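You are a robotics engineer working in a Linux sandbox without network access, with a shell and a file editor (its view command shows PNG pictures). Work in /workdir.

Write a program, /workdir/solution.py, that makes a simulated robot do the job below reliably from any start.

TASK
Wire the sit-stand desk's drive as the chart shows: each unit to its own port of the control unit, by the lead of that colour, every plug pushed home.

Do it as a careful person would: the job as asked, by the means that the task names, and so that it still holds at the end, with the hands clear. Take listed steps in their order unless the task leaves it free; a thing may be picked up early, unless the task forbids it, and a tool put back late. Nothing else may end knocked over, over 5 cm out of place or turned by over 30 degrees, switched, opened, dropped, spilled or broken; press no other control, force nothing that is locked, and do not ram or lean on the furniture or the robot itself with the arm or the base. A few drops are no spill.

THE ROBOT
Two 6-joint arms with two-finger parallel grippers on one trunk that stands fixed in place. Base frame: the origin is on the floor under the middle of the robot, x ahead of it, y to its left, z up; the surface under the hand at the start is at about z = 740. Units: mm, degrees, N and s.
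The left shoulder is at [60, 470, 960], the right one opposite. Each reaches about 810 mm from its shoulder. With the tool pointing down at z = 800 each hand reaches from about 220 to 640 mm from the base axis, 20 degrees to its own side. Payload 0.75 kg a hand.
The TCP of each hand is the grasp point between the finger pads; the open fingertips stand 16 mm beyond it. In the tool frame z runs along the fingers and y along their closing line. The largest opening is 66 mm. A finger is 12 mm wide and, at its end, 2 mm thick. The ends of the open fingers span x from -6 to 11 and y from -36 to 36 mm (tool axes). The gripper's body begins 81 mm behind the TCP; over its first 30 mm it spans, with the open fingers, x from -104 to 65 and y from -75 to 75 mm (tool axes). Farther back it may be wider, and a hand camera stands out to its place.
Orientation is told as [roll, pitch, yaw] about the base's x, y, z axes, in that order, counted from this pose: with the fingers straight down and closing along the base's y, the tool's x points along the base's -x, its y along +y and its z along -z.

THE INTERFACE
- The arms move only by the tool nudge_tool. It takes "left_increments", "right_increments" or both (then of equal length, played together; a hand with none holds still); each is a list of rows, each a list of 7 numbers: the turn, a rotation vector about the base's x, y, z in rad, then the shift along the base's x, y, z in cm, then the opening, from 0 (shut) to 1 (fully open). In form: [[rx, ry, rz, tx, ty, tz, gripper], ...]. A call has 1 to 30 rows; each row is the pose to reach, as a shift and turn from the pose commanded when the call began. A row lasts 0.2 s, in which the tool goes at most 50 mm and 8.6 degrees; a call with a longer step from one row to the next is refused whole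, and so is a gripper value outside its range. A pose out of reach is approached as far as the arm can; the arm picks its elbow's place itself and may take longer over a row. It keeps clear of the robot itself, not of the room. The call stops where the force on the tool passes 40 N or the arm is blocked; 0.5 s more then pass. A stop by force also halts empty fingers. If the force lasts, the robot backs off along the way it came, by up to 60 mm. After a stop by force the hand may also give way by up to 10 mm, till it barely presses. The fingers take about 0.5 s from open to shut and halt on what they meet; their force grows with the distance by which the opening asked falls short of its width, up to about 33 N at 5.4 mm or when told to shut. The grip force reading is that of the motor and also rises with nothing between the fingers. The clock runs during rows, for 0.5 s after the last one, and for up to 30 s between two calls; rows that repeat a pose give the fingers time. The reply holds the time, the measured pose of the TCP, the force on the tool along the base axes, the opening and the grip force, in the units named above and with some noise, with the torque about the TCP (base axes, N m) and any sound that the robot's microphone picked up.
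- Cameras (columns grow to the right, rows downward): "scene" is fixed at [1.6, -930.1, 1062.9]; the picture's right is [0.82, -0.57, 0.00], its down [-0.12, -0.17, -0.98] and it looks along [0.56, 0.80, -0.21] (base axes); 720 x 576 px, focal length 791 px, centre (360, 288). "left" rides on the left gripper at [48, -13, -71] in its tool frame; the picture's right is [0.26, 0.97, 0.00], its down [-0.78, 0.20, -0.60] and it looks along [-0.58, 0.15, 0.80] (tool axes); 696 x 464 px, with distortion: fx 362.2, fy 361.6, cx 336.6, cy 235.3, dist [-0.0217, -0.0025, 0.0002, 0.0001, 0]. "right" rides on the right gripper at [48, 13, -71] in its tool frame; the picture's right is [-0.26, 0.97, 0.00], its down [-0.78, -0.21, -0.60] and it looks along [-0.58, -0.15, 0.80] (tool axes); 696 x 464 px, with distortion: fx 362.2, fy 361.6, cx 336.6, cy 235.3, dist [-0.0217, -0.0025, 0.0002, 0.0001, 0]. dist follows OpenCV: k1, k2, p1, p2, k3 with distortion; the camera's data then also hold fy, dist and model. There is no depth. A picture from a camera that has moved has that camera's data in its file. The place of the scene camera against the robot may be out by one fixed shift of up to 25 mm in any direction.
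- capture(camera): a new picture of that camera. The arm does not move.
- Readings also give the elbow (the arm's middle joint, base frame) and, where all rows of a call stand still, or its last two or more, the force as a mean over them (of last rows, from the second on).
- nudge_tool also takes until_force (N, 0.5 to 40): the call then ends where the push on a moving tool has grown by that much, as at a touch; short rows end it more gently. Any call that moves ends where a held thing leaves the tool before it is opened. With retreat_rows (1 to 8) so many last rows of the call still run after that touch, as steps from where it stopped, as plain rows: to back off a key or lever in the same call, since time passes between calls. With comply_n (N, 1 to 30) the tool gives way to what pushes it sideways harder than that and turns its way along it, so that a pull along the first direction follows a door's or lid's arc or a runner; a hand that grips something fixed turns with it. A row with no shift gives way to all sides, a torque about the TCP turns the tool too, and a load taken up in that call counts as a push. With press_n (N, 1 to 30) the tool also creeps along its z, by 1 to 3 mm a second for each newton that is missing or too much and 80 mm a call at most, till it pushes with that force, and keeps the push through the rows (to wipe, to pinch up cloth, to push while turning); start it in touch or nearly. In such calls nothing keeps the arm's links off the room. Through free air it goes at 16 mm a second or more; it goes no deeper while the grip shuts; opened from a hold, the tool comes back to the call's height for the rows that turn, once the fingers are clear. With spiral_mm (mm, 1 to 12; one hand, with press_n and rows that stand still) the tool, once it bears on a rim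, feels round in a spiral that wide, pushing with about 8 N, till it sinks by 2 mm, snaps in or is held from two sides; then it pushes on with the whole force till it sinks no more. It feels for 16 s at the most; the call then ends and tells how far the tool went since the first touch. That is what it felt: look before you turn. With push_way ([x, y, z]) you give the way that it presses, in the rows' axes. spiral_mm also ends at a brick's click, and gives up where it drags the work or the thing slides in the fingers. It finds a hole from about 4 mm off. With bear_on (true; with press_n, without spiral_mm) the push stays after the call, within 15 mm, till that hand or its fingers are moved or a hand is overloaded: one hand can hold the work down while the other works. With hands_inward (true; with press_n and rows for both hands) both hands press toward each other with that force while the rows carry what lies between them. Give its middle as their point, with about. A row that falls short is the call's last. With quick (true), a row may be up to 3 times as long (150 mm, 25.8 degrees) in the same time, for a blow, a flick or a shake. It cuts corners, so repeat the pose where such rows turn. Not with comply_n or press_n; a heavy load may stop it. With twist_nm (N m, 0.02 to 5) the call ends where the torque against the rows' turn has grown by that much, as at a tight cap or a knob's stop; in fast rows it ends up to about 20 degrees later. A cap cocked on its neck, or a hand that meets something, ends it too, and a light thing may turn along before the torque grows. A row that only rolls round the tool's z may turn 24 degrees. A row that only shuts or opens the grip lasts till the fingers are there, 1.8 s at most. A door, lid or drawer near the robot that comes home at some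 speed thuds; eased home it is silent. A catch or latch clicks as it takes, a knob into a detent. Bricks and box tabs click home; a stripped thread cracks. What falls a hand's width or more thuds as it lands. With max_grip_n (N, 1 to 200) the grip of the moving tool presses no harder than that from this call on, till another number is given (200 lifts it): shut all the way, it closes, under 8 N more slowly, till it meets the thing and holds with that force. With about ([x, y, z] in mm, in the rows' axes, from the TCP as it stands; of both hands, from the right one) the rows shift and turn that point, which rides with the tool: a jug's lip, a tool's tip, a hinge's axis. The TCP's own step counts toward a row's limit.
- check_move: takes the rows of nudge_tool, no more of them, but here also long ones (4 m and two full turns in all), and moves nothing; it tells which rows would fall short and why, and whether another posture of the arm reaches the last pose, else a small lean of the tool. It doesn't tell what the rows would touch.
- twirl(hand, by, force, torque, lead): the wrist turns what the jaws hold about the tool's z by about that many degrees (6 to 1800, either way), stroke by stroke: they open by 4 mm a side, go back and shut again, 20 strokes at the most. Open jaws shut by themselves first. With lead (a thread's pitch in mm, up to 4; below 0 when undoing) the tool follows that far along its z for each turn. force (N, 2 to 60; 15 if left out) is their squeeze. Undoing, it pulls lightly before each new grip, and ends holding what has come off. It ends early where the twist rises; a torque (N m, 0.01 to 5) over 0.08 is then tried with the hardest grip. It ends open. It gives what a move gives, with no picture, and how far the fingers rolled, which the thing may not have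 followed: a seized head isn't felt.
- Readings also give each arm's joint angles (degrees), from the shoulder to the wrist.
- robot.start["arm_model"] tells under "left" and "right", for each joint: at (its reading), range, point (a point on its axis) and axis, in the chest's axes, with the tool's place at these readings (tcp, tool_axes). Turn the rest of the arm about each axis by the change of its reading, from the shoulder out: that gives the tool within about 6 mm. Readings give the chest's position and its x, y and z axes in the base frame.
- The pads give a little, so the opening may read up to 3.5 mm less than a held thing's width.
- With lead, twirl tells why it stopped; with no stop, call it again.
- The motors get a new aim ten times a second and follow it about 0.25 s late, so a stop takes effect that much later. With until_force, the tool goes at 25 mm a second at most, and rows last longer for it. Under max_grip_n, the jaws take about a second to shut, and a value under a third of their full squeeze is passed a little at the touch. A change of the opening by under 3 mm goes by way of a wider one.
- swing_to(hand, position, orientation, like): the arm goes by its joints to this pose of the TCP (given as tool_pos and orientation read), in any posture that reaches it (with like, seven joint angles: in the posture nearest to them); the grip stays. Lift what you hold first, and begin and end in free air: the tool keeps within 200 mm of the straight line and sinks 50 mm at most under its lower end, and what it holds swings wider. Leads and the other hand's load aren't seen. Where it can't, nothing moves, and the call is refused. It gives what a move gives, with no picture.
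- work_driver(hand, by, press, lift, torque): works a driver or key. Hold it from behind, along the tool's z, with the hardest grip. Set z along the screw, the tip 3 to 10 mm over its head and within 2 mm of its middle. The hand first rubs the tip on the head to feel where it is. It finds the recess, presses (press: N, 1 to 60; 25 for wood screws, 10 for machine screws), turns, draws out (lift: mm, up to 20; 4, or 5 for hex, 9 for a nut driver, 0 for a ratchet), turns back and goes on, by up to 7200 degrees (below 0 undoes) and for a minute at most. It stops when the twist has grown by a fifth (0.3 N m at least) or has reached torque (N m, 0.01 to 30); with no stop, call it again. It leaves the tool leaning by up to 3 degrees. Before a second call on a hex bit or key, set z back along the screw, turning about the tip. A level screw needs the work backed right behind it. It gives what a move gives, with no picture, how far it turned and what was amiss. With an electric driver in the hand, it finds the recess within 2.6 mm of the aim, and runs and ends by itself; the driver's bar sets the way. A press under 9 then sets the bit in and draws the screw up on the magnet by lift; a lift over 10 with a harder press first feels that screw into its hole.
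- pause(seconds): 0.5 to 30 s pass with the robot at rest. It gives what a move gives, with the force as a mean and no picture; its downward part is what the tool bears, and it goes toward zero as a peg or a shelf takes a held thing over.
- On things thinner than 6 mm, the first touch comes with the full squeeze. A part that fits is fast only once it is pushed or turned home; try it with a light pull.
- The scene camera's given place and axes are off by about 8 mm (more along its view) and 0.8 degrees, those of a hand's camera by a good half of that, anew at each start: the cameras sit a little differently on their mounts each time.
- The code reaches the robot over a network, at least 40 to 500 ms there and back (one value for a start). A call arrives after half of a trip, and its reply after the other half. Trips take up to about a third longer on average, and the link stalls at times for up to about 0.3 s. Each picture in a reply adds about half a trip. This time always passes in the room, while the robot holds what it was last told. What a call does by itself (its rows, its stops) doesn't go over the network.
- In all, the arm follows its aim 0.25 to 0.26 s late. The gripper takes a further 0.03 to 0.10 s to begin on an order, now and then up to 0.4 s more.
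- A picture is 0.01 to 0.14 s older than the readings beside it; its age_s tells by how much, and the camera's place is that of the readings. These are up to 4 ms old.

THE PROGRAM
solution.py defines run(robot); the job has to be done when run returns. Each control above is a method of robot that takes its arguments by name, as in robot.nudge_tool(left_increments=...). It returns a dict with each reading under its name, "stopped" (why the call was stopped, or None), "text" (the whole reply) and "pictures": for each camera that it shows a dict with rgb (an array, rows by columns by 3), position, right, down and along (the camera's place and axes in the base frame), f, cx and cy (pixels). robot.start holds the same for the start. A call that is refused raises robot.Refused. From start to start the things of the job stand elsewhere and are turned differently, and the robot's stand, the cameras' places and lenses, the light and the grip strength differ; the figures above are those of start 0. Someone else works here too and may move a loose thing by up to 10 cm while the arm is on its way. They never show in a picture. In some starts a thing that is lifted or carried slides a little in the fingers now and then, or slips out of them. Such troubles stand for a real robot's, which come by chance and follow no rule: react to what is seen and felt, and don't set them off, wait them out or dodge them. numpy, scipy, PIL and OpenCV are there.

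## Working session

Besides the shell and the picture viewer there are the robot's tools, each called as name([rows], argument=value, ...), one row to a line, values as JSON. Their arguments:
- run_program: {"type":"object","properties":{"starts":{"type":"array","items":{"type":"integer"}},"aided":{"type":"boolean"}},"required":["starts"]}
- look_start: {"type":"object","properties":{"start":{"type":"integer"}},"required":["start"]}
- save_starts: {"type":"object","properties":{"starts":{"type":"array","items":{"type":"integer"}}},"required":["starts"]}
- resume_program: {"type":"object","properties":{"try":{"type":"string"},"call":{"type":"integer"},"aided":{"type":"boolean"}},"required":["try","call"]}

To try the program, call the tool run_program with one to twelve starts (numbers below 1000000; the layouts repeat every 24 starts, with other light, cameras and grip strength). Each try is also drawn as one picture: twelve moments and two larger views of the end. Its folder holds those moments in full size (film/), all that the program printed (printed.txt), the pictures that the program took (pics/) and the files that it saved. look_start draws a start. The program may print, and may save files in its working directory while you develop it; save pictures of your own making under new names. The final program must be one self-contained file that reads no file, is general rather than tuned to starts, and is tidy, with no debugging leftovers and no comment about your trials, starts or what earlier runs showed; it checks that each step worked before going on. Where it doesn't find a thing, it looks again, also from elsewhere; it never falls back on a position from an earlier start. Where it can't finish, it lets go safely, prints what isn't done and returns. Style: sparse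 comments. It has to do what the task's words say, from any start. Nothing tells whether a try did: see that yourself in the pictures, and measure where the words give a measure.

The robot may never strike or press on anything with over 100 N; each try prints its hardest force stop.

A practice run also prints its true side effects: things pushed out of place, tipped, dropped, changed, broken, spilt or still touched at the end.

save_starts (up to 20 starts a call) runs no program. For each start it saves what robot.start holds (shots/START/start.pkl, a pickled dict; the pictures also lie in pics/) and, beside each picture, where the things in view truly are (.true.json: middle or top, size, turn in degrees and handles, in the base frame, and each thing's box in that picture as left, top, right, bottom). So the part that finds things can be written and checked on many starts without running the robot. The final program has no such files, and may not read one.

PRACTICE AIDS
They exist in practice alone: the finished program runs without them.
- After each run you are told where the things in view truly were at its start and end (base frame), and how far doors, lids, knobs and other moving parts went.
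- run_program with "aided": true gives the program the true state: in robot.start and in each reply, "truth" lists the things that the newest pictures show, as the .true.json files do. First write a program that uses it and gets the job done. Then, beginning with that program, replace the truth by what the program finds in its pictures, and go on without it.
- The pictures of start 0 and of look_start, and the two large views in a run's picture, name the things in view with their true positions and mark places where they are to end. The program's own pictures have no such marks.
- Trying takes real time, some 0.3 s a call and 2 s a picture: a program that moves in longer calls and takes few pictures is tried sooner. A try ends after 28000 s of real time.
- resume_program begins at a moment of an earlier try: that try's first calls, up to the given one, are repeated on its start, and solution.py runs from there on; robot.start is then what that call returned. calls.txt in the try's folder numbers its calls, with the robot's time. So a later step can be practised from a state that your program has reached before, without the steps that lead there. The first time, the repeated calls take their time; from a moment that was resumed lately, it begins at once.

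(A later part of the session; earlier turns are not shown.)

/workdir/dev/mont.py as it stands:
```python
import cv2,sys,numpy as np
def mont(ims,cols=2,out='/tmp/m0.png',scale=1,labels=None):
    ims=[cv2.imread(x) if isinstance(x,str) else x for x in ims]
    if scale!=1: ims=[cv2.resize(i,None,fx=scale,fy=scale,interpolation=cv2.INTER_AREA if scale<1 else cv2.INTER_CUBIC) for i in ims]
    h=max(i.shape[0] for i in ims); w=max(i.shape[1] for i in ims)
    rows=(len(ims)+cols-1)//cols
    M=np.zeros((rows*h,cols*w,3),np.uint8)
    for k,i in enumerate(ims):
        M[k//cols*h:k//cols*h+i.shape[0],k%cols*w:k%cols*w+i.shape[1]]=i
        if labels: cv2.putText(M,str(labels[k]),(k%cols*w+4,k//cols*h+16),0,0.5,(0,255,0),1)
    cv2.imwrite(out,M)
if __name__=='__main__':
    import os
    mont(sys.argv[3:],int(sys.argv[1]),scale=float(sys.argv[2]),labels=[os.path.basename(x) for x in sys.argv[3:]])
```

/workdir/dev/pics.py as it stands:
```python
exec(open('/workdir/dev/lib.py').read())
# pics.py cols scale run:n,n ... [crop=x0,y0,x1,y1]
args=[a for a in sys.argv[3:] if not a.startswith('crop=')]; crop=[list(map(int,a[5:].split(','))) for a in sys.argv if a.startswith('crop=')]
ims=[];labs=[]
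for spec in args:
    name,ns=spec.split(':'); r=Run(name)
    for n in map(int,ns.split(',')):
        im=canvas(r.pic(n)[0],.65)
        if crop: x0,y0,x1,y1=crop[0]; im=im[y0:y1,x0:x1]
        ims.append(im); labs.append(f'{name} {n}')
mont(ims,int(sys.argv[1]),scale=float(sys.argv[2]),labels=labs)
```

View /tmp/a.png

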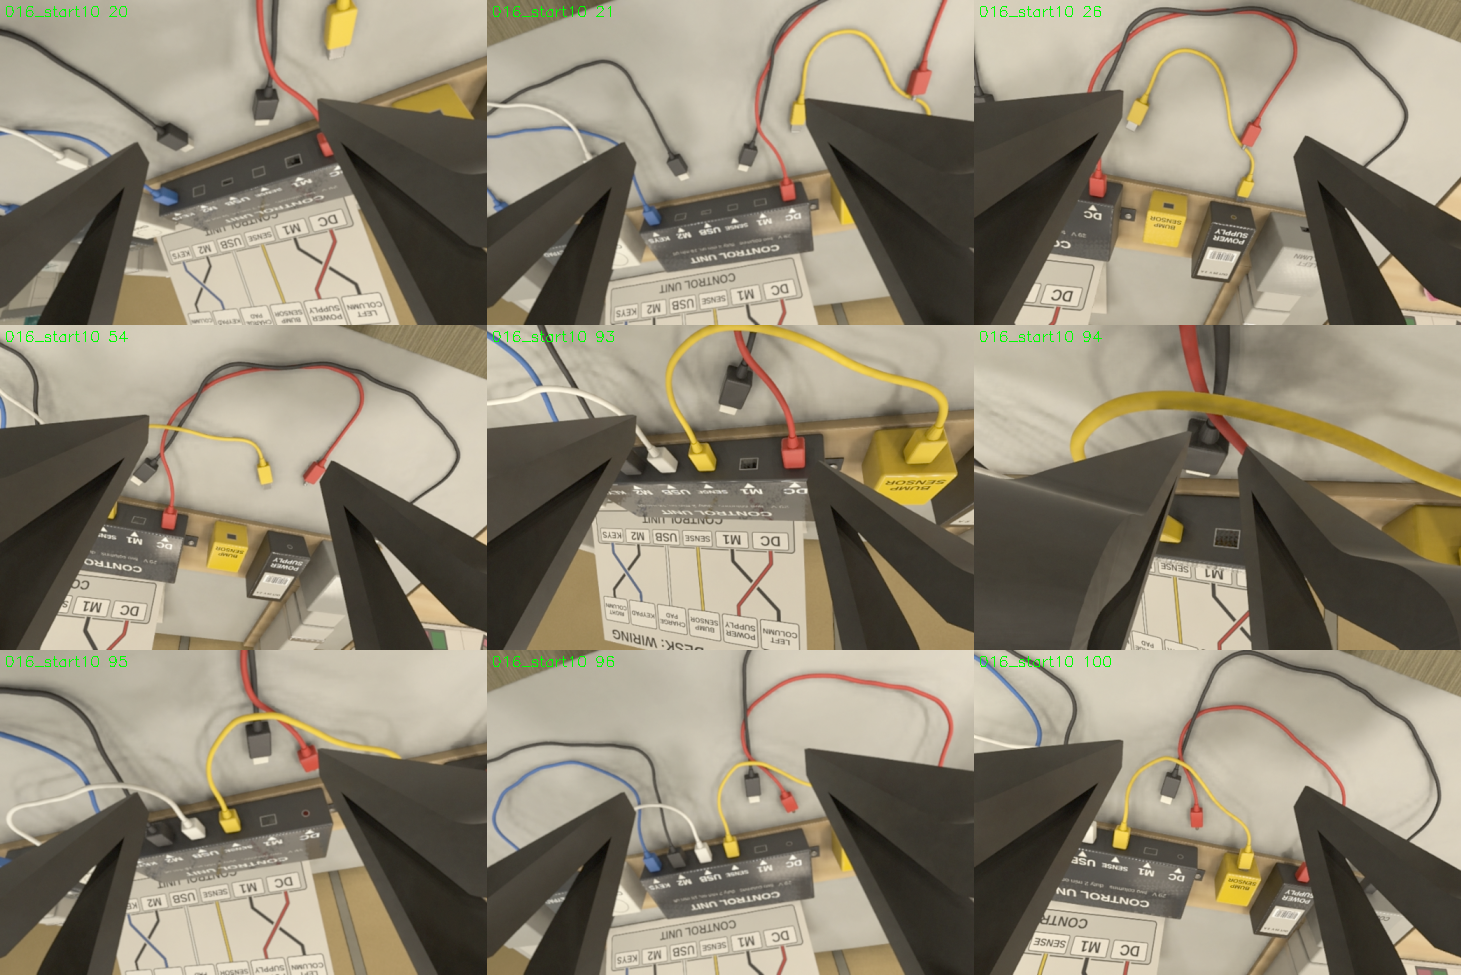

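```bash
cd /workdir && sed -n '590,600p' runs/016_start10/debug.txt | cut -c1-150; python3 dev/pics.py 3 0.7 016_start10:118,129,130 && cp /tmp/m0.png /tmp/a.png; cat src/p1_geometry.py | sed -n '1,281p' | grep -nE "^[A-Z_]+ ?=|^def |^class " 
```

```text
   [pic 129] call 889 right
   board (0.7006394008258909, 472) [-1.16  1.57  0.88 -0.15 -0.08 -0.05]
   [pic 130] call 891 right
   board (0.9074534161490683, 330) [-2.67 -0.39 -0.85 -0.18 -0.34  0.42]
found 0.9 [ -7.52 151.71   5.13] [ 2.02  1.4  82.37]
   [pic 131] call 893 right
   board (0.6969806598049887, 484) [-0.54  2.76  1.23 -0.38  0.09 -0.22]
   [pic 132] call 895 right
   board (0.9033045013198794, 335) [-2.43 -0.4  -0.95 -0.16 -0.32  0.38]
found 0.3 [ -7.02 151.7    5.03] [ 2.23  1.47 81.4 ]
   [pic 133] call 897 right
14:DOWN = np.diag([-1.0, 1.0, -1.0])
18:UNITS = {
29:CHART = [
39:PLUGS = {
46:BOOT = (11.0, 4.4, 2.8)
47:MIDDLE = np.array([-14.0, 0.0, 0.0])
50:def pose(place=(0, 0, 0), axes=np.eye(3)):
57:def euler(roll=0.0, pitch=0.0, yaw=0.0):
61:def angles(at):
65:def inv(at):
70:def exp(twist):
76:def log(at):
81:def adjoint(at):
87:def apply(at, points):
92:def shifted(at, x=0.0, y=0.0, z=0.0):
96:def blend(a, b, share):
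101:def apart(a, b):
106:def middle(plug):
110:def unit(v):
114:def spread(*sigmas):
118:def corners(low, high):
125:class Shape:
179:def sockets():
186:def board_shape():
210:def board_patches():
229:def plug_shape(colour, seated=False):
246:def plug_hull(colour):
254:FINGER = np.array([(17.2, 15.6, -20), (9.8, 1.4, 14.8), (11.6, 0.1, 13.5), (0.6, 0.0, 13.0), (-12.2, 3.4, -25)])
255:FINGERTIP = np.array([6.0, 0.0, 14.0])
258:def finger_shape(gap):
267:def finger_hulls(gap):
273:def hand_points(gap):
```

View /tmp/a.png

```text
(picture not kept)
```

```bash
cd /workdir && sed -n '1,30p;84,281p' src/p1_geometry.py; cat dev/lib.py
```

```text
"""Wires the sit-stand desk's drive: six leads, twelve plugs.

Places are kept in the frame of the board that carries the units: its origin is on the table
under the middle of the control unit's front, x runs into the units, y to the left, z up.
Poses are 4 x 4 matrices in mm; a twist is a shift in mm and a rotation vector in degrees.
"""
import functools

import cv2
import numpy as np
from scipy.optimize import linear_sum_assignment
from scipy.spatial.transform import Rotation

DOWN = np.diag([-1.0, 1.0, -1.0])
SOCKET_Z, TABLE_Z = 42.0, -1.2

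# name: middle y, half width, top z, depth, shade
UNITS = {
    "control unit": (0, 124.8, 59.7, 109.4, "dark"),
    "left column": (390, 47.5, 82.1, 99.7, "pale"),
    "power supply": (280, 32.0, 57.5, 124.7, "dark"),
    "bump sensor": (190, 25.0, 58.2, 59.2, "yellow"),
    "charge pad": (-190, 31.1, 58.0, 79.7, "pale"),
    "keypad": (-280, 28.9, 57.4, 129.1, "dark"),
    "right column": (-390, 47.5, 82.1, 99.7, "pale"),
}

# unit, colour of its lead, port of the control unit, y of that port
CHART = [
    ("left column", "black", "M1", 60),
    return np.block([[axes, lever @ axes], [np.zeros((3, 3)), axes]])


def apply(at, points):
    return np.asarray(points, float) @ np.swapaxes(at[..., :3, :3], -1, -2) + (
        at[..., None, :3, 3] if at.ndim > 2 else at[:3, 3])


def shifted(at, x=0.0, y=0.0, z=0.0):
    return pose((x, y, z)) @ at


def blend(a, b, share):
    turn = Rotation.from_matrix(b[:3, :3] @ a[:3, :3].T).as_rotvec()
    return pose(a[:3, 3] + share * (b[:3, 3] - a[:3, 3]), Rotation.from_rotvec(share * turn).as_matrix() @ a[:3, :3])


def apart(a, b):
    twist = log(inv(a) @ b)
    return np.linalg.norm(twist[:3]), np.linalg.norm(twist[3:])


def middle(plug):
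    return apply(plug, MIDDLE)


def unit(v):
    return v / (np.linalg.norm(v, axis=-1, keepdims=True) + 1e-9)


def spread(*sigmas):
    return np.diag(np.square(np.array(sigmas, float)))


def corners(low, high):
    return np.array([(x, y, z) for x in (low[0], high[0]) for y in (low[1], high[1]) for z in (low[2], high[2])], float)


STEP, RIM, OUTLINE = 0, 1, 2


class Shape:
    """Sample points on the edges of rounded boxes, rods and drawn lines."""

    def __init__(self):
        self.rows, self.solids = np.zeros((0, 16)), np.zeros((0, 2, 3))

    def add(self, points, along, u=(0, 0, 0), v=(0, 0, 0), radius=0.0, side=0, kind=STEP, weight=1.0):
        rows = np.zeros((len(points), 16))
        rows[:, :3], rows[:, 3:6], rows[:, 6:9], rows[:, 9:12] = points, along, u, v
        rows[:, 12], rows[:, 13:] = radius, (side, kind, weight)
        self.rows = np.vstack([self.rows, rows])

    def solid(self, low, high, inset):
        self.solids = np.concatenate([self.solids, [[np.add(low, inset), np.subtract(high, inset)]]])

    def line(self, a, b, count, **how):
        a, b = np.array(a, float), np.array(b, float)
        self.add(a + (np.arange(count)[:, None] + 0.5) / count * (b - a), unit(b - a), **how)

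    def box(self, low, high, radius, counts, **how):
        inner, axes = np.array([np.add(low, radius), np.subtract(high, radius)], float), np.eye(3)
        for k, i, j in ((0, 1, 2), (1, 0, 2), (2, 0, 1)):
            for si, sj in ((0, 0), (0, 1), (1, 0), (1, 1)):
                ends = inner.copy()
                ends[:, i], ends[:, j] = inner[si, i], inner[sj, j]
                self.line(*ends, counts[k], u=axes[i] * (2 * si - 1), v=axes[j] * (2 * sj - 1), radius=radius, **how)
        self.solid(low, high, 0.5 * radius + 0.05)

    def rod(self, x0, x1, r0, r1, count, **how):
        radius = r0 + (np.arange(count) + 0.5) / count * (r1 - r0)
        for side in (-1, 1):
            self.line((x0, 0, 0), (x1, 0, 0), count, radius=radius, side=side, **how)

    def edges(self, eye):
        """What shows from the eye: points, directions, outward normals, kinds, weights, row numbers."""
        base, along, u, v = (self.rows[:, k:k + 3] for k in (0, 3, 6, 9))
        radius, side, kind, weight = self.rows[:, 12:].T
        sight = eye - base
        a, b = (sight * u).sum(1), (sight * v).sum(1)
        rounded = np.abs(v).sum(1) > 0
        crease = rounded & (a > 0) & (b > 0)
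        out = unit(np.where(crease[:, None], u + v, np.abs(b)[:, None] * u + np.abs(a)[:, None] * v))
        out = np.where(side[:, None] != 0, side[:, None] * unit(np.cross(along, sight)), out)
        points = base + radius[:, None] * out
        ray = eye - points
        ray[np.abs(ray) < 1e-9] = 1e-9
        hits = (self.solids[None] - points[:, None, None]) / ray[:, None, None]
        enter, leave = hits.min(2).max(2), hits.max(2).min(2)
        hidden = ((enter < leave) & (leave > 0) & (enter < 1)).any(1) | (rounded & (a < 0) & (b < 0))
        keep = np.nonzero(~hidden)[0]
        kind, weight = np.where(crease, STEP, kind), np.where(crease, 0.15, 1) * weight
        return points[keep], along[keep], out[keep], kind[keep], weight[keep], keep


def sockets():
    """Every socket: its name, its y, the colour of its lead and the unit that has it."""
    for name, colour, port, y in CHART:
        yield port, y, colour, "control unit"
        yield name, UNITS[name][0], colour, name


def board_shape():
    shape = Shape()
    shape.solid((-2, -460, -5), (120, 460, 12), 0.6)
    shape.line((-2.0, -457, 0.8), (-2.0, 457, 0.8), 180)
    shape.line((-2.1, -457, 10.6), (-2.1, 457, 10.6), 180, weight=0.2)
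    for y in (-459.5, 459.5):
        shape.line((2, y, 11.8), (110, y, 11.8), 20, weight=0.5)
    for y, half, top, depth, _ in UNITS.values():
        counts = [int(size / 4) - 1 for size in (depth, 2 * half, top - 12)]
        shape.box((0, y - half, 12), (depth, y + half, top), 3.3, counts)
    for _, y, colour, owner in sockets():
        dark = UNITS[owner][4] == "dark"
        w, h = np.array(PLUGS[colour][2]) - (0 if dark else 0.43)
        how = dict(kind=RIM if dark else STEP, weight=2.0)
        if colour == "red":
            c, s = np.cos(np.arange(16) * np.pi / 8), np.sin(np.arange(16) * np.pi / 8)
            shape.add(np.c_[0 * c, y + w * c, SOCKET_Z + w * s], np.c_[0 * c, -s, c], **how)
            continue
        for k in (-1, 1):
            shape.line((0, y - w + 1, SOCKET_Z + k * h), (0, y + w - 1, SOCKET_Z + k * h), 6, **how)
            shape.line((0, y + k * w, SOCKET_Z - h + 1), (0, y + k * w, SOCKET_Z + h - 1), 4, **how)
    return shape


def board_patches():
    """Points on the faces of the board and units, with the faces' normals and shades."""
    found = []

    def face(origin, a, b, normal, shade):
        i, j = np.meshgrid(*[(np.arange(n) + 0.5) / n for n in (max(1, round(np.linalg.norm(e) / 9)) for e in (a, b))])
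        found.extend((origin + s * np.array(a) + t * np.array(b), normal, shade) for s, t in zip(i.ravel(), j.ravel()))

    face((-2, -460, 0), (0, 920, 0), (0, 0, 12), (-1, 0, 0), "wood")
    sides = sorted([-460, 460] + [y + k * half for y, half, *_ in UNITS.values() for k in (-1, 1)])
    for low, high in zip(sides[::2], sides[1::2]):
        face((0, low, 12), (0, high - low, 0), (36, 0, 0), (0, 0, 1), "wood")
    face((-22, -480, 0), (0, 960, 0), (18, 0, 0), (0, 0, 1), "pale")
    for y, half, top, depth, shade in UNITS.values():
        face((0, y - half, 12), (0, 2 * half, 0), (0, 0, top - 12), (-1, 0, 0), shade)
        face((0, y - half, top), (0, 2 * half, 0), (54, 0, 0), (0, 0, 1), shade)
    return [np.array(column) for column in zip(*found)]


def plug_shape(colour, seated=False):
    """The plug's frame: origin in the middle of the body's front, x along the tip, z up."""
    (length, width, height), (tip, tip_w, tip_h), _ = PLUGS[colour]
    shape = Shape()
    shape.box((-length, -width / 2, -height / 2), (0, width / 2, height / 2), 1.8, (12, 10, 6), kind=OUTLINE)
    shape.rod(-length - BOOT[0], -length, BOOT[2], BOOT[1], 6, kind=OUTLINE, weight=0.6)
    shape.solid((-length - 25, -3.6, -3.6), (-length, 3.6, 3.6), 0)
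    shape.rows = shape.rows[~((shape.rows[:, 13] == 0) & (shape.rows[:, 0] < -length))]
    if seated:
        return shape
    if colour == "red":
        shape.rod(0, tip - 2, tip_w / 2, tip_w / 2, 4, weight=0.4)
    else:
        shape.box((-1, -tip_w / 2, -tip_h / 2), (tip, tip_w / 2, tip_h / 2), 0.4, (5, 6, 3), weight=0.5)
    return shape


def plug_hull(colour):
    (length, width, height), (tip, tip_w, tip_h), _ = PLUGS[colour]
    return [corners((-length, -width / 2, -height / 2), (0, width / 2, height / 2)),
            corners((0, -tip_w / 2, -tip_h / 2), (tip, tip_w / 2, tip_h / 2)),
            corners((-length - 25, -4, -4), (-length, 4, 4))]


# Outline of a finger in tool axes, y counted from its pad: back edge, end, front edge.
FINGER = np.array([(17.2, 15.6, -20), (9.8, 1.4, 14.8), (11.6, 0.1, 13.5), (0.6, 0.0, 13.0), (-12.2, 3.4, -25)])
FINGERTIP = np.array([6.0, 0.0, 14.0])


def finger_shape(gap):
    shape = Shape()
    for side in (-1, 1):
        p = (FINGER + (0, gap / 2, 0)) * (1, side, 1)
        for a, b, count in ((p[0], p[1], 30), (p[2], p[3], 10), (p[3], p[4], 40)):
            shape.line(a + 0.05 * (b - a), b - 0.05 * (b - a), count, side=side, kind=OUTLINE)
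    return shape


def finger_hulls(gap):
    blade = np.vstack([FINGER, [(20, 21, -33), (-24, 6.5, -60), (-10, 30, -60), (18, 5, -33)]])
    knuckle = corners((-10, 7, -62), (14, 30, -34)).tolist() + corners((14, 7, -62), (27, 30, -41)).tolist()
    return [(np.array(part) + (0, gap / 2, 0)) * (1, side, 1) for side in (-1, 1) for part in (blade, knuckle)]


def hand_points(gap):
    """Points all over the fingers and the face of the gripper's body."""
    shares = np.linspace(0, 1, 9)[:, None, None, None]
    hulls = finger_hulls(gap) + [corners((-104, -75, -81), (65, 75, -81))[::2]]
    return np.vstack([(hull + shares * (hull[:, None] - hull)).reshape(-1, 3) for hull in hulls])


BOARD, PATCHES = board_shape(), board_patches()
PLUG_SHAPES, SEATED_SHAPES = ({colour: plug_shape(colour, seated) for colour in PLUGS} for seated in (False, True))
import glob,os,sys,json,pickle
for f in sorted(glob.glob('/workdir/src/p*.py')): exec(compile(open(f).read(),f,'exec'))
sys.path.insert(0,'/workdir/dev')
from mont import mont
np.set_printoptions(suppress=True,precision=2,linewidth=200)
def shot(f):
    d=json.load(open(f.replace('.png','.json'))); d['rgb']=cv2.imread(f)[...,::-1].copy(); return d
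def canvas(pic,gamma=.7): return np.ascontiguousarray((255*(pic.rgb[...,::-1]/255.)**gamma).astype(np.uint8))
def overlay(im,fit,col=(0,255,0),s=1):
    for u in fit.visible()[1]: cv2.circle(im,tuple(np.round((u+.5)*s-.5).astype(int)),1,col,-1) if s>1 else cv2.rectangle(im,tuple(np.round(u).astype(int)),tuple(np.round(u).astype(int)+[1,0]),col)
    return im
def outline(im,mask,col=(255,0,255)):
    cv2.drawContours(im,cv2.findContours(mask,cv2.RETR_LIST,cv2.CHAIN_APPROX_NONE)[0],-1,col,1); return im
def toolpose(r,side): return pose(r[side+'_tool_pos'],euler(*r[side+'_orientation'])@DOWN)
def start_pic(i,side):
    st=pickle.load(open(f'/workdir/shots/{i}/start.pkl','rb'))
    pic=Picture(st['pictures'][side]); given=inv(toolpose(st,side))@pic.read
    Ad=adjoint(given); cov=Ad@spread(3,3,4,1,1,1)@Ad.T
    f=Fit(pic,finger_shape(st[side+'_finger_gap']),inv(given),cov,'black')
    f.search_outline((12,8,6,4,3,2),cap=.15).refine((4,3,2,2))
    pic.covered=pic.silhouette(f.at,finger_hulls(st[side+'_finger_gap']),4)
    return st,pic,f
def torques(chain,r,side,mean=False):
    at=read_tool(r,side); q=chain.sharpen(at,np.array(r[side+'_joint angles'])[JOINTS]); S=chain.slope(q); R=at[:3,:3]
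    F=np.array(r.get(side+'_mean force',r[side+'_contact_force']) if mean else r[side+'_contact_force']); T=np.array(r[side+'_ft_torque'])
    return q,-(S[:3].T@(R.T@F)*180/np.pi/1000+S[3:].T@(R.T@T))
def commands(LOG,side,chain):
    aim=read_tool(LOG[0][2],side); out={}
    for i,(n,k,r) in enumerate(LOG):
        if n=='nudge_tool' and side+'_increments' in k:
            row=np.array(k[side+'_increments'][-1]); aim=pose(aim[:3,3]+10*row[3:6],Rotation.from_rotvec(row[:3]).as_matrix()@aim[:3,:3])
            if r['stopped']: aim=read_tool(r,side)
        if n!='capture': out[i]=chain.solve(aim,np.array(r[side+'_joint angles'])[JOINTS])
    return out
class Run:
    def __init__(self,name):
        self.dir=f'/workdir/runs/{name}'; self.LOG,self.MOVES,self.PICS=pickle.load(open(self.dir+'/log.pkl','rb'))
        self.files=[f for f in sorted(glob.glob(self.dir+'/pics/*.png'),key=lambda f:int(os.path.basename(f).split('_')[0])) if '/000_' not in f]
        self.by={p['n']:p for p in self.PICS if p['n']}
    def pic(self,n):
        p=self.by[n]; pic=Picture(shot(self.files[n-1])); pic.camera=p['camera']; tool=inv(p['mount'])
        pic.fingers=pic.silhouette(tool,finger_hulls(p['gap']),4); pic.covered=pic.fingers.copy()
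        for c,at in p['plugs']: pic.covered|=pic.silhouette(inv(pic.camera)@at,plug_hull(c),5)
        return pic,p
def zoom(pic,fits,centre,half=(110,90),s=2,gamma=.55):
    im=cv2.resize(canvas(pic,gamma),None,fx=s,fy=s,interpolation=cv2.INTER_CUBIC)
    for f,col in zip(fits,((0,255,0),(0,0,255),(255,0,0))): overlay(im,f,col,s)
    u,v=np.clip(np.array(centre).astype(int),half,pic.size-half)
    return im[(v-half[1])*s:(v+half[1])*s,(u-half[0])*s:(u+half[0])*s]
```

```bash
cd /workdir && cat dev/sec.sh; grep -nE "^====|ASIDE|^lay|NOT IN|NO SNAP|SLID|^[A-Za-z0-9 ]+: |^seat|!!" runs/016_start11/debug.txt | cut -c1-130 | head -70
```

```text
sec () 
{ 
    awk -v n="$2" -v k="${3:-1}" '/^====/{on=($0~n); if(on)c++; on=on&&c==k} on' runs/$1/debug.txt | grep -v -E "^   board" | sed 's/(the readings.*//; s/np.float64//g' | cut -c1-140
}
28:==== DC red left 15 True False [-13.83   0.    12.13]
49:seat DC False [0.9  1.13 1.18 1.1 ] 0.81 80 [-4.57  0.5  -0.35  0.31 -0.34 -0.39]
58:   !! 64 107.4 ['heard: snap']
61:seat DC True [1.16 1.   0.72 0.7 ] 0.91 81 [ 0.1   0.02  0.02 -1.28  0.39 -0.45]
62:ASIDE USB
68:==== USB white right 15 True False [-13.83   0.    12.13]
73:lay [-100.  -165.     5.3]
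79:==== KEYS blue right 15 True False [-13.83   0.    12.13]
85:SLID
101:seat KEYS False [1.02 1.1  1.14 1.09] 0.76 80 [-4.38  0.16  0.71  1.11  0.89  0.16]
110:   !! 142 212.6 ['heard: snap']
113:seat KEYS True [1.17 0.93 0.69 0.9 ] 0.86 83 [ 0.18 -0.09  0.02  0.08  0.55  0.9 ]
116:==== M1 black right 30 True False [-17.8    0.    11.52]
137:seat M1 False [0.8  0.95 0.97 0.92] 0.74 81 [-4.48 -1.04  0.09  0.95  1.21  0.73]
142:NO SNAP
144:seat M1 False [0.53 0.79 0.87 0.8 ] 0.52 79 [-4.53 -1.03  0.03  0.89  0.42  4.18]
149:NO SNAP
151:seat M1 False [0.57 0.84 0.86 0.8 ] 0.49 79 [-4.53 -0.46  0.01  0.73 -0.46  3.97]
156:NO SNAP
159:seat M1 False [0.69 0.83 0.95 0.88] 0.64 83 [-4.57 -0.5  -0.28 -0.34 -0.28  3.54]
160:==== M1 black right 30 True True [-17.8    0.    11.52]
168:   !! 237 329.9 ['heard: snap']
171:seat M1 True [1.02 0.9  0.59 0.67] 0.67 84 [-0.01 -0.23 -0.17 -0.78 -0.16  0.95]
174:M2: it isn't where it was
195:==== M2 black right 15 True False [-13.83   0.    10.63]
218:seat M2 False [0.54 0.62 0.77 0.68] 0.52 80 [-4.39 -1.21 -0.06  0.97  1.16  6.2 ]
224:NO SNAP
226:seat M2 False [0.47 0.58 0.69 0.72] 0.59 81 [-4.78 -1.4  -0.5  -0.65  0.08  2.87]
234:   !! 325 447.4 ['heard: snap']
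238:seat M2 True [0.86 0.67 0.48 0.57] 0.65 84 [-0.01  0.03 -0.06 -0.62  0.35  0.93]
242:==== SENSE yellow left 40 True False [-20.4   0.   13.1]
248:SLID
264:seat SENSE False [1.1  1.2  1.21 1.14] 0.78 79 [-4.57 -0.79  0.33 -0.59  0.56  0.08]
274:   !! 383 522.7 ['heard: snap']
277:seat SENSE True [1.24 1.18 1.11 1.09] 0.72 81 [-0.   -0.08 -0.02 -0.53  0.87 -1.36]
280:==== USB white right 15 True False [-13.83   0.    12.13]
302:seat USB False [1.07 1.17 1.22 1.14] 0.77 80 [-4.49  0.66  0.52  1.29  0.66  0.38]
310:   !! 439 595.7 ['heard: snap']
313:seat USB True [1.25 1.11 0.85 1.03] 0.76 81 [0.01 0.32 0.17 1.59 0.48 0.82]
329:==== power supply red left 15 True False [-13.83   0.    12.13]
349:seat power supply False [1.06 1.16 1.19 1.12] 0.82 80 [-4.44 -0.54  0.65 -1.35  0.72 -0.15]
357:   !! 506 688.3 ['heard: snap']
360:seat power supply True [1.2  1.13 0.76 0.88] 0.85 81 [-0.35  0.11 -0.29  0.29 -0.85 -1.19]
363:==== keypad blue right 9 True False [-12.26   0.    11.45]
384:seat keypad False [0.97 1.12 1.12 1.04] 0.79 81 [-4.31  0.35  0.55  0.86  1.69  0.3 ]
392:   !! 562 759.6 ['heard: snap']
395:seat keypad True [1.18 0.94 0.7  0.68] 0.83 83 [0.2  0.43 0.05 0.89 0.6  0.18]
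398:==== left column black left 15 True False [-13.83   0.    10.63]
418:seat left column False [0.86 0.97 1.   0.94] 0.71 64 [-4.3  -0.33  0.08  0.34  0.78  0.07]
426:   !! 617 829.1 ['heard: snap']
429:seat left column True [1.07 0.93 0.76 0.77] 0.7 84 [ 0.1   0.35 -0.07  0.46 -0.22 -0.37]
432:==== right column black right 9 True False [-12.26   0.     9.95]
453:seat right column False [0.75 0.98 0.89 0.87] 0.89 65 [-1.97  0.38 -0.34 -0.11 -0.77 -0.31]
459:   !! 671 896.5 ['heard: snap']
462:seat right column True [1.1  0.93 0.65 0.75] 0.66 84 [ 0.17 -0.05 -0.04  0.64  0.21  0.38]
466:==== bump sensor yellow left 15 True False [-13.83   0.    12.13]
488:seat bump sensor False [1.06 1.11 1.1  0.99] 0.77 80 [-1.94  0.01  0.16 -1.13  1.95  0.17]
496:   !! 728 970.2 ['heard: snap']
499:seat bump sensor True [1.19 0.98 0.74 0.79] 0.8 83 [ 0.13  0.08 -0.06  0.58  0.33  0.28]
503:==== charge pad white right 15 True False [-13.83   0.    12.13]
525:seat charge pad False [1.   1.13 1.18 1.14] 0.76 80 [-4.46  0.25  0.41  0.7   0.45 -0.41]
533:   !! 784 1043.5 ['heard: snap']
536:seat charge pad True [1.24 1.08 0.81 0.98] 0.75 83 [ 0.01 -0.17 -0.01  0.28  0.25  0.29]
539:seat left column True [1.06 0.94 0.75 0.78] 0.7 84 [ 0.01  0.3  -0.09  0.42 -0.33 -0.66]
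541:seat power supply True [1.2  1.15 0.72 0.91] 0.91 79 [-0.41  0.33 -0.24  0.23 -0.73 -1.68]
542:seat bump sensor True [1.19 0.94 0.66 0.64] 0.88 75 [ 0.2  -0.11 -0.01  0.11  0.79  0.01]
544:seat M1 True [1.07 0.99 0.71 0.79] 0.75 84 [-0.08 -0.27 -0.2  -0.64 -0.42  0.59]
545:seat DC True [1.19 1.11 0.79 0.84] 0.8 79 [ 0.01  0.08  0.03 -1.66  0.64  0.11]
546:seat SENSE True [1.21 1.16 0.89 0.85] 0.72 79 [-0.07  0.09  0.04  0.67 -0.16 -0.8 ]
548:seat USB True [1.22 1.1  0.77 0.91] 0.72 75 [-0.09  0.1   0.17 -1.1   0.31 -0.92]
```

```bash
cd /workdir && sed -n '121,180p' runs/016_start10/debug.txt | cut -c1-140
```

```text
==== M2 black right 15 True False [-13.83   0.    10.63]
   [pic 30] call 156 right
follow 0.67 [ 0.34 -0.46  0.2  -2.72 -0.57 -0.31]
gap 18.8 offset [-0.31  1.6   0.03 -0.03 -0.15  0.26]
   [pic 31] call 166 right
check 0.61 [-1.18 -0.77  0.62 -0.09 -1.42 -0.2 ] 0.62 [-1.79 -0.42  1.23 -0.29 -2.4   0.22]
   [pic 32] call 171 right
check 0.62 [-0.84 -0.88  0.38 -0.11 -0.71 -0.23] 0.55 [-1.8  -0.47  1.25 -0.24 -2.46  0.1 ]
-8 [-19.85   0.28  -1.27   0.06   0.3    0.29] [-9.9 -8.5  4.1]
-5 [-16.36  -0.24  -1.54   0.21   0.1    0.13] [-10.8  -9.5   1.9]
-2 [-14.26   0.23  -1.01  -0.11  -0.08   0.25] [-11.2  -9.6   3.6]
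push 0.0 [-11.59  -0.56   0.    -0.     0.08  -0.28] [-8.9 -7.2  2. ]
push 0.0 [-9.5  -1.74  0.47  0.06  0.08 -0.27] [-11.4 -10.    2.2]
push 0.0 [-8.94 -0.6  -0.17 -0.02  0.19 -0.2 ] [-9.6 -7.3  2.7]
push 3.5 [-8.65 -0.51 -0.17 -0.02  0.18 -0.21] [-11.2  -6.3   2.4]
push 7.0 [-8.47 -0.29 -0.29  0.08  0.17 -0.28] [-13.   -4.6   2.5]
NOT IN
   [pic 33] call 186 right
check 0.59 [-0.91 -0.83  0.4  -0.09 -0.77 -0.19] 0.61 [-1.79 -0.38  1.21 -0.19 -2.31  0.3 ]
   [pic 34] call 191 right
check 0.61 [-0.92 -0.87  0.46 -0.12 -0.96 -0.29] 0.59 [-1.75 -0.55  1.22 -0.19 -2.44 -0.03]
-8 [-18.79  -0.56   0.59   0.13   0.02  -0.17] [-11.1 -10.2   2. ]
-5 [-15.74   0.09   0.62   0.1    0.12  -0.12] [-11.5 -10.    2.6]
-2 [-13.96  -0.9   -0.3    0.08   0.13  -0.12] [-11.2  -9.    3.8]
push 0.0 [-11.48   0.88   0.74   0.25  -0.1   -0.09] [-11.7  -9.8   2.1]
push 0.0 [-9.4   1.16 -0.06  0.14 -0.09 -0.03] [-11.4 -10.3   2. ]
push 0.0 [-9.33  1.55 -0.41  0.13  0.02  0.06] [-11.9 -10.5   1.9]
push 3.5 [-8.97  1.45 -0.47  0.13  0.14  0.24] [-13.1  -6.9   2.8]
push 7.0 [-8.55  1.23 -0.57  0.03  0.15  0.32] [-16.1  -3.6   2.3]
NOT IN
   [pic 35] call 206 right
check 0.58 [-1.01 -0.78  0.45 -0.03 -0.71 -0.1 ] 0.67 [-1.82 -0.36  1.22 -0.19 -2.26  0.29]
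   [pic 36] call 211 right
check 0.55 [-0.89 -0.9   0.36 -0.03 -0.45 -0.29] 0.67 [-1.77 -0.5   1.24 -0.2  -2.42  0.02]
-8 [-19.39  -0.4   -0.02  -0.09  -0.06   0.21] [-9.6 -9.   3.2]
-5 [-15.86   0.16  -0.14   0.08  -0.17   0.24] [-9.7 -9.9  2.5]
-2 [-13.29   0.01  -0.64   0.15  -0.27   0.26] [-11.   -9.9   2.1]
push 0.0 [-11.41   0.37   0.06  -0.25  -0.07   0.1 ] [-11.1 -11.7   1.7]
push 0.0 [-8.9   0.31 -0.37 -0.16  0.14  0.09] [-11.4  -9.4   2.2]
push 0.0 [-8.52  0.4  -0.53 -0.25  0.33  0.04] [-13.3 -11.2   2.7]
push 3.5 [-6.5  -0.94 -0.72 -0.37  0.35  0.  ] [-11.7  -7.    0.6]
push 3.5 [-5.52 -0.7  -0.54 -0.26  0.33 -0.28] [-14.8  -8.8   1.7]
push 3.5 [-4.41 -0.99 -0.68 -0.18  0.13 -0.24] [-12.3  -8.4   1.8]
push 3.5 [-4.21 -1.   -0.68 -0.19  0.13 -0.24] [-14.2 -10.4   0.8]
push 7.0 [-3.47 -0.87 -0.66 -0.11  0.22 -0.04] [-20.  -11.5  -1.2]
push 10.5 [-2.38 -0.79 -0.98 -0.11  0.25 -0.03] [-23.1 -11.5  -2.8]
push 10.5 [-2.21 -0.81 -0.89 -0.21  0.55  0.  ] [-26.7 -12.8  -2.9]
   [pic 37] call 230 right
seat M2 False [0.89 1.03 1.03 0.94] 0.7 79 [-2.26 -0.14 -0.45  0.45 -0.19 -0.36]
behind -6 [-8.36  0.81 -1.08  0.09 -0.11  0.01] [ 2.2  3.5 -7.4] 9.6
behind -3 [-5.59  0.21 -0.42 -0.3   0.    0.  ] [-8.8 -9.5  1.8] 9.6
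push 0.0 [-4.59  0.98 -0.24 -0.13  0.23  0.07] [-10.3  -9.8   3.8]
push 0.0 [-4.51  1.2  -0.32 -0.22  0.32  0.21] [-8.4 -8.2  1.5]
push 3.5 [-3.9   0.48 -0.39  0.09  0.27 -0.46] [-7.9  0.4  4.8]
push 7.0 [-3.69  0.39 -0.48 -0.    0.27 -0.4 ] [-10.5  -0.7   2.9]
   !! 239 330.9 ['heard: snap']
push 10.5 [ 0.41 -2.46 -0.49 -0.05  0.2  -0.21] [-15.1  -1.2   2.3]
   [pic 38] call 245 right
seat M2 True [0.77 0.66 0.51 0.51] 0.57 83 [-0.   -0.56 -0.09 -1.49 -0.26  1.05]
   [pic 39] call 248 left
```

```bash
cd /workdir && sed -n '130,174p;214,236p' runs/016_start11/debug.txt | cut -c1-140
```

```text
push 3.5 [-5.79  0.19 -1.23 -0.04  0.31 -0.14] [-13.  -17.    1.5]
push 3.5 [-4.2   0.28 -1.34  0.04  0.3  -0.37] [-3.7  1.  -0.4]
push 3.5 [-3.65  0.45 -1.4   0.13  0.29 -0.22] [-6.2 -0.4  2.7]
push 7.0 [-3.35  0.2  -1.5  -0.02  0.29  0.07] [-15.7 -13.5  -1.6]
push 10.5 [-2.86 -0.18 -1.13 -0.06  0.59  0.07] [-19.3 -13.3  -5.8]
   [pic 27] call 186 right
   board (0.9267633981186596, 138) [-0.77 -1.42  1.51  0.15  0.06 -0.08]
seat M1 False [0.8  0.95 0.97 0.92] 0.74 81 [-4.48 -1.04  0.09  0.95  1.21  0.73]
behind -6 [-12.72   1.12   0.07   0.01   0.12   0.16] [ 3.9  6.9 -5.5] 9.6
behind -3 [-12.13   3.82  -0.19   0.05   0.23   0.13] [-12.6 -16.7   3.3] 9.7
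push 0.0 [-12.23   3.92  -0.4    0.04   0.23   0.12] [-2.7 -2.3  2.5]
push 3.5 [-2.87 -7.88 -3.34 -0.1   0.24 -1.39] [ 1.1 11.3  0.3]
NO SNAP
   [pic 28] call 197 right
seat M1 False [0.53 0.79 0.87 0.8 ] 0.52 79 [-4.53 -1.03  0.03  0.89  0.42  4.18]
behind -6 [-12.89   0.84  -1.51   0.1   -0.1    0.12] [ -9.2 -17.5   2.2] 9.5
behind -3 [-11.95   2.55  -1.6    0.12  -0.1    0.34] [-11.3 -17.9   3.1] 9.5
push 0.0 [-11.94   2.76  -1.7    0.12  -0.09   0.35] [-7.  -7.5  2.6]
push 3.5 [-2.2  -7.76 -1.19 -0.31  0.04 -1.04] [ -8.9 -10.5   0.6]
NO SNAP
   [pic 29] call 208 right
seat M1 False [0.57 0.84 0.86 0.8 ] 0.49 79 [-4.53 -0.46  0.01  0.73 -0.46  3.97]
behind -6 [-10.6   -0.22   0.01  -0.25   0.14   0.02] [ -8.9 -16.7   2.7] 9.0
behind -3 [-9.68  1.81 -0.4  -0.13  0.02  0.37] [ -7.  -10.5   4.3] 9.1
push 0.0 [-9.46  2.1  -0.39 -0.04  0.02  0.32] [ -9.7 -16.    4.2]
push 3.5 [-1.42 -6.45 -0.72 -0.3   0.13 -0.81] [-10.9 -12.    3.3]
NO SNAP
   [pic 30] call 220 right
   board (0.873907854594641, 384) [ 1.34  0.56 -2.46  0.26 -0.2   0.19]
seat M1 False [0.69 0.83 0.95 0.88] 0.64 83 [-4.57 -0.5  -0.28 -0.34 -0.28  3.54]
==== M1 black right 30 True True [-17.8    0.    11.52]
   [pic 31] call 225 right
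gap 18.9 offset [-0.95 -0.31 -0.3   0.07  0.03 -0.05]
push 0.0 [-4.4   0.55 -0.38 -0.13  0.13  0.34] [-12.8 -19.7   4.6]
push 3.5 [-4.52  0.53 -0.49 -0.14  0.14  0.25] [-16.9 -17.9   3.8]
push 7.0 [-4.59  0.64 -0.43 -0.05  0.33  0.02] [-20.3 -18.6   3.4]
push 10.5 [-4.63  0.52 -0.44 -0.2   0.44  0.23] [-20.4 -13.   -1.4]
push 14.0 [-2.23 -0.19  0.68 -0.24  0.52  0.59] [-19.8  -7.9  -3.7]
   !! 237 329.9 ['heard: snap']
push 14.0 [-0.75 -0.2   1.29 -0.19  0.59  0.72] [-18.5  -6.   -3.7]
   [pic 32] call 243 right
seat M1 True [1.02 0.9  0.59 0.67] 0.67 84 [-0.01 -0.23 -0.17 -0.78 -0.16  0.95]
   [pic 33] call 245 right
   [pic 34] call 247 right
M2: it isn't where it was
push 7.0 [-3.75  0.3  -0.49  0.01  0.27 -0.06] [-19.7 -11.3   0.6]
push 10.5 [-3.11  0.26 -0.24 -0.24  0.4   0.11] [-26.6 -12.9  -2.7]
   [pic 46] call 303 right
   board (0.8388475710165719, 123) [-2.23 -2.92  2.57  0.3   0.04  0.18]
seat M2 False [0.54 0.62 0.77 0.68] 0.52 80 [-4.39 -1.21 -0.06  0.97  1.16  6.2 ]
behind -6 [-11.49   1.05  -0.02  -0.03  -0.02   0.08] [-7.8 -9.6  3.9] 9.6
behind -3 [-11.4    1.43  -1.26  -0.1    0.07   0.23] [-10.2  -9.5   4. ] 9.6
push 0.0 [-11.51   1.58  -1.47  -0.11   0.1    0.14] [-4.8 -4.3  4.4]
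push 3.5 [-11.39   1.33  -1.39   0.     0.37  -0.  ] [-7.6 -1.7  1.5]
push 7.0 [-11.17   0.33  -1.15  -0.1    0.41  -0.34] [-13.3  -1.5   1.1]
NO SNAP
   [pic 47] call 315 right
seat M2 False [0.47 0.58 0.69 0.72] 0.59 81 [-4.78 -1.4  -0.5  -0.65  0.08  2.87]
behind -6 [-10.04  -0.66  -0.24   0.    -0.14   0.21] [-7.8 -9.3  3.2] 9.2
behind -3 [-7.12 -0.33 -0.64  0.09 -0.21 -0.22] [ -8.1 -10.    2.7] 9.2
push 0.0 [-4.31 -0.83 -0.12  0.11 -0.21 -0.11] [-7.5 -9.8  3.1]
push 0.0 [-1.01 -0.68  0.57  0.14 -0.23 -0.09] [-7.7 -9.6  2.8]
push 0.0 [-1.08  0.07 -1.48  0.08  0.08 -0.11] [-9.6 -9.6  2.2]
push 3.5 [-0.6   1.57 -0.17  0.19  0.27 -0.04] [-13.3 -10.2   1.9]
push 7.0 [-0.5   1.15 -0.06  0.26  0.2  -0.4 ] [-11.2   2.    1.5]
   !! 325 447.4 ['heard: snap']
push 10.5 [ 3.68 -4.01  0.27 -0.16  0.23 -0.7 ] [-23.1 -10.    1.5]
   [pic 48] call 331 right
```

```bash
cd /workdir && python3 dev/pics.py 3 0.7 016_start11:27,28,29,46,47,34 && cp /tmp/m0.png /tmp/a.png
```

```text
(no output)
```

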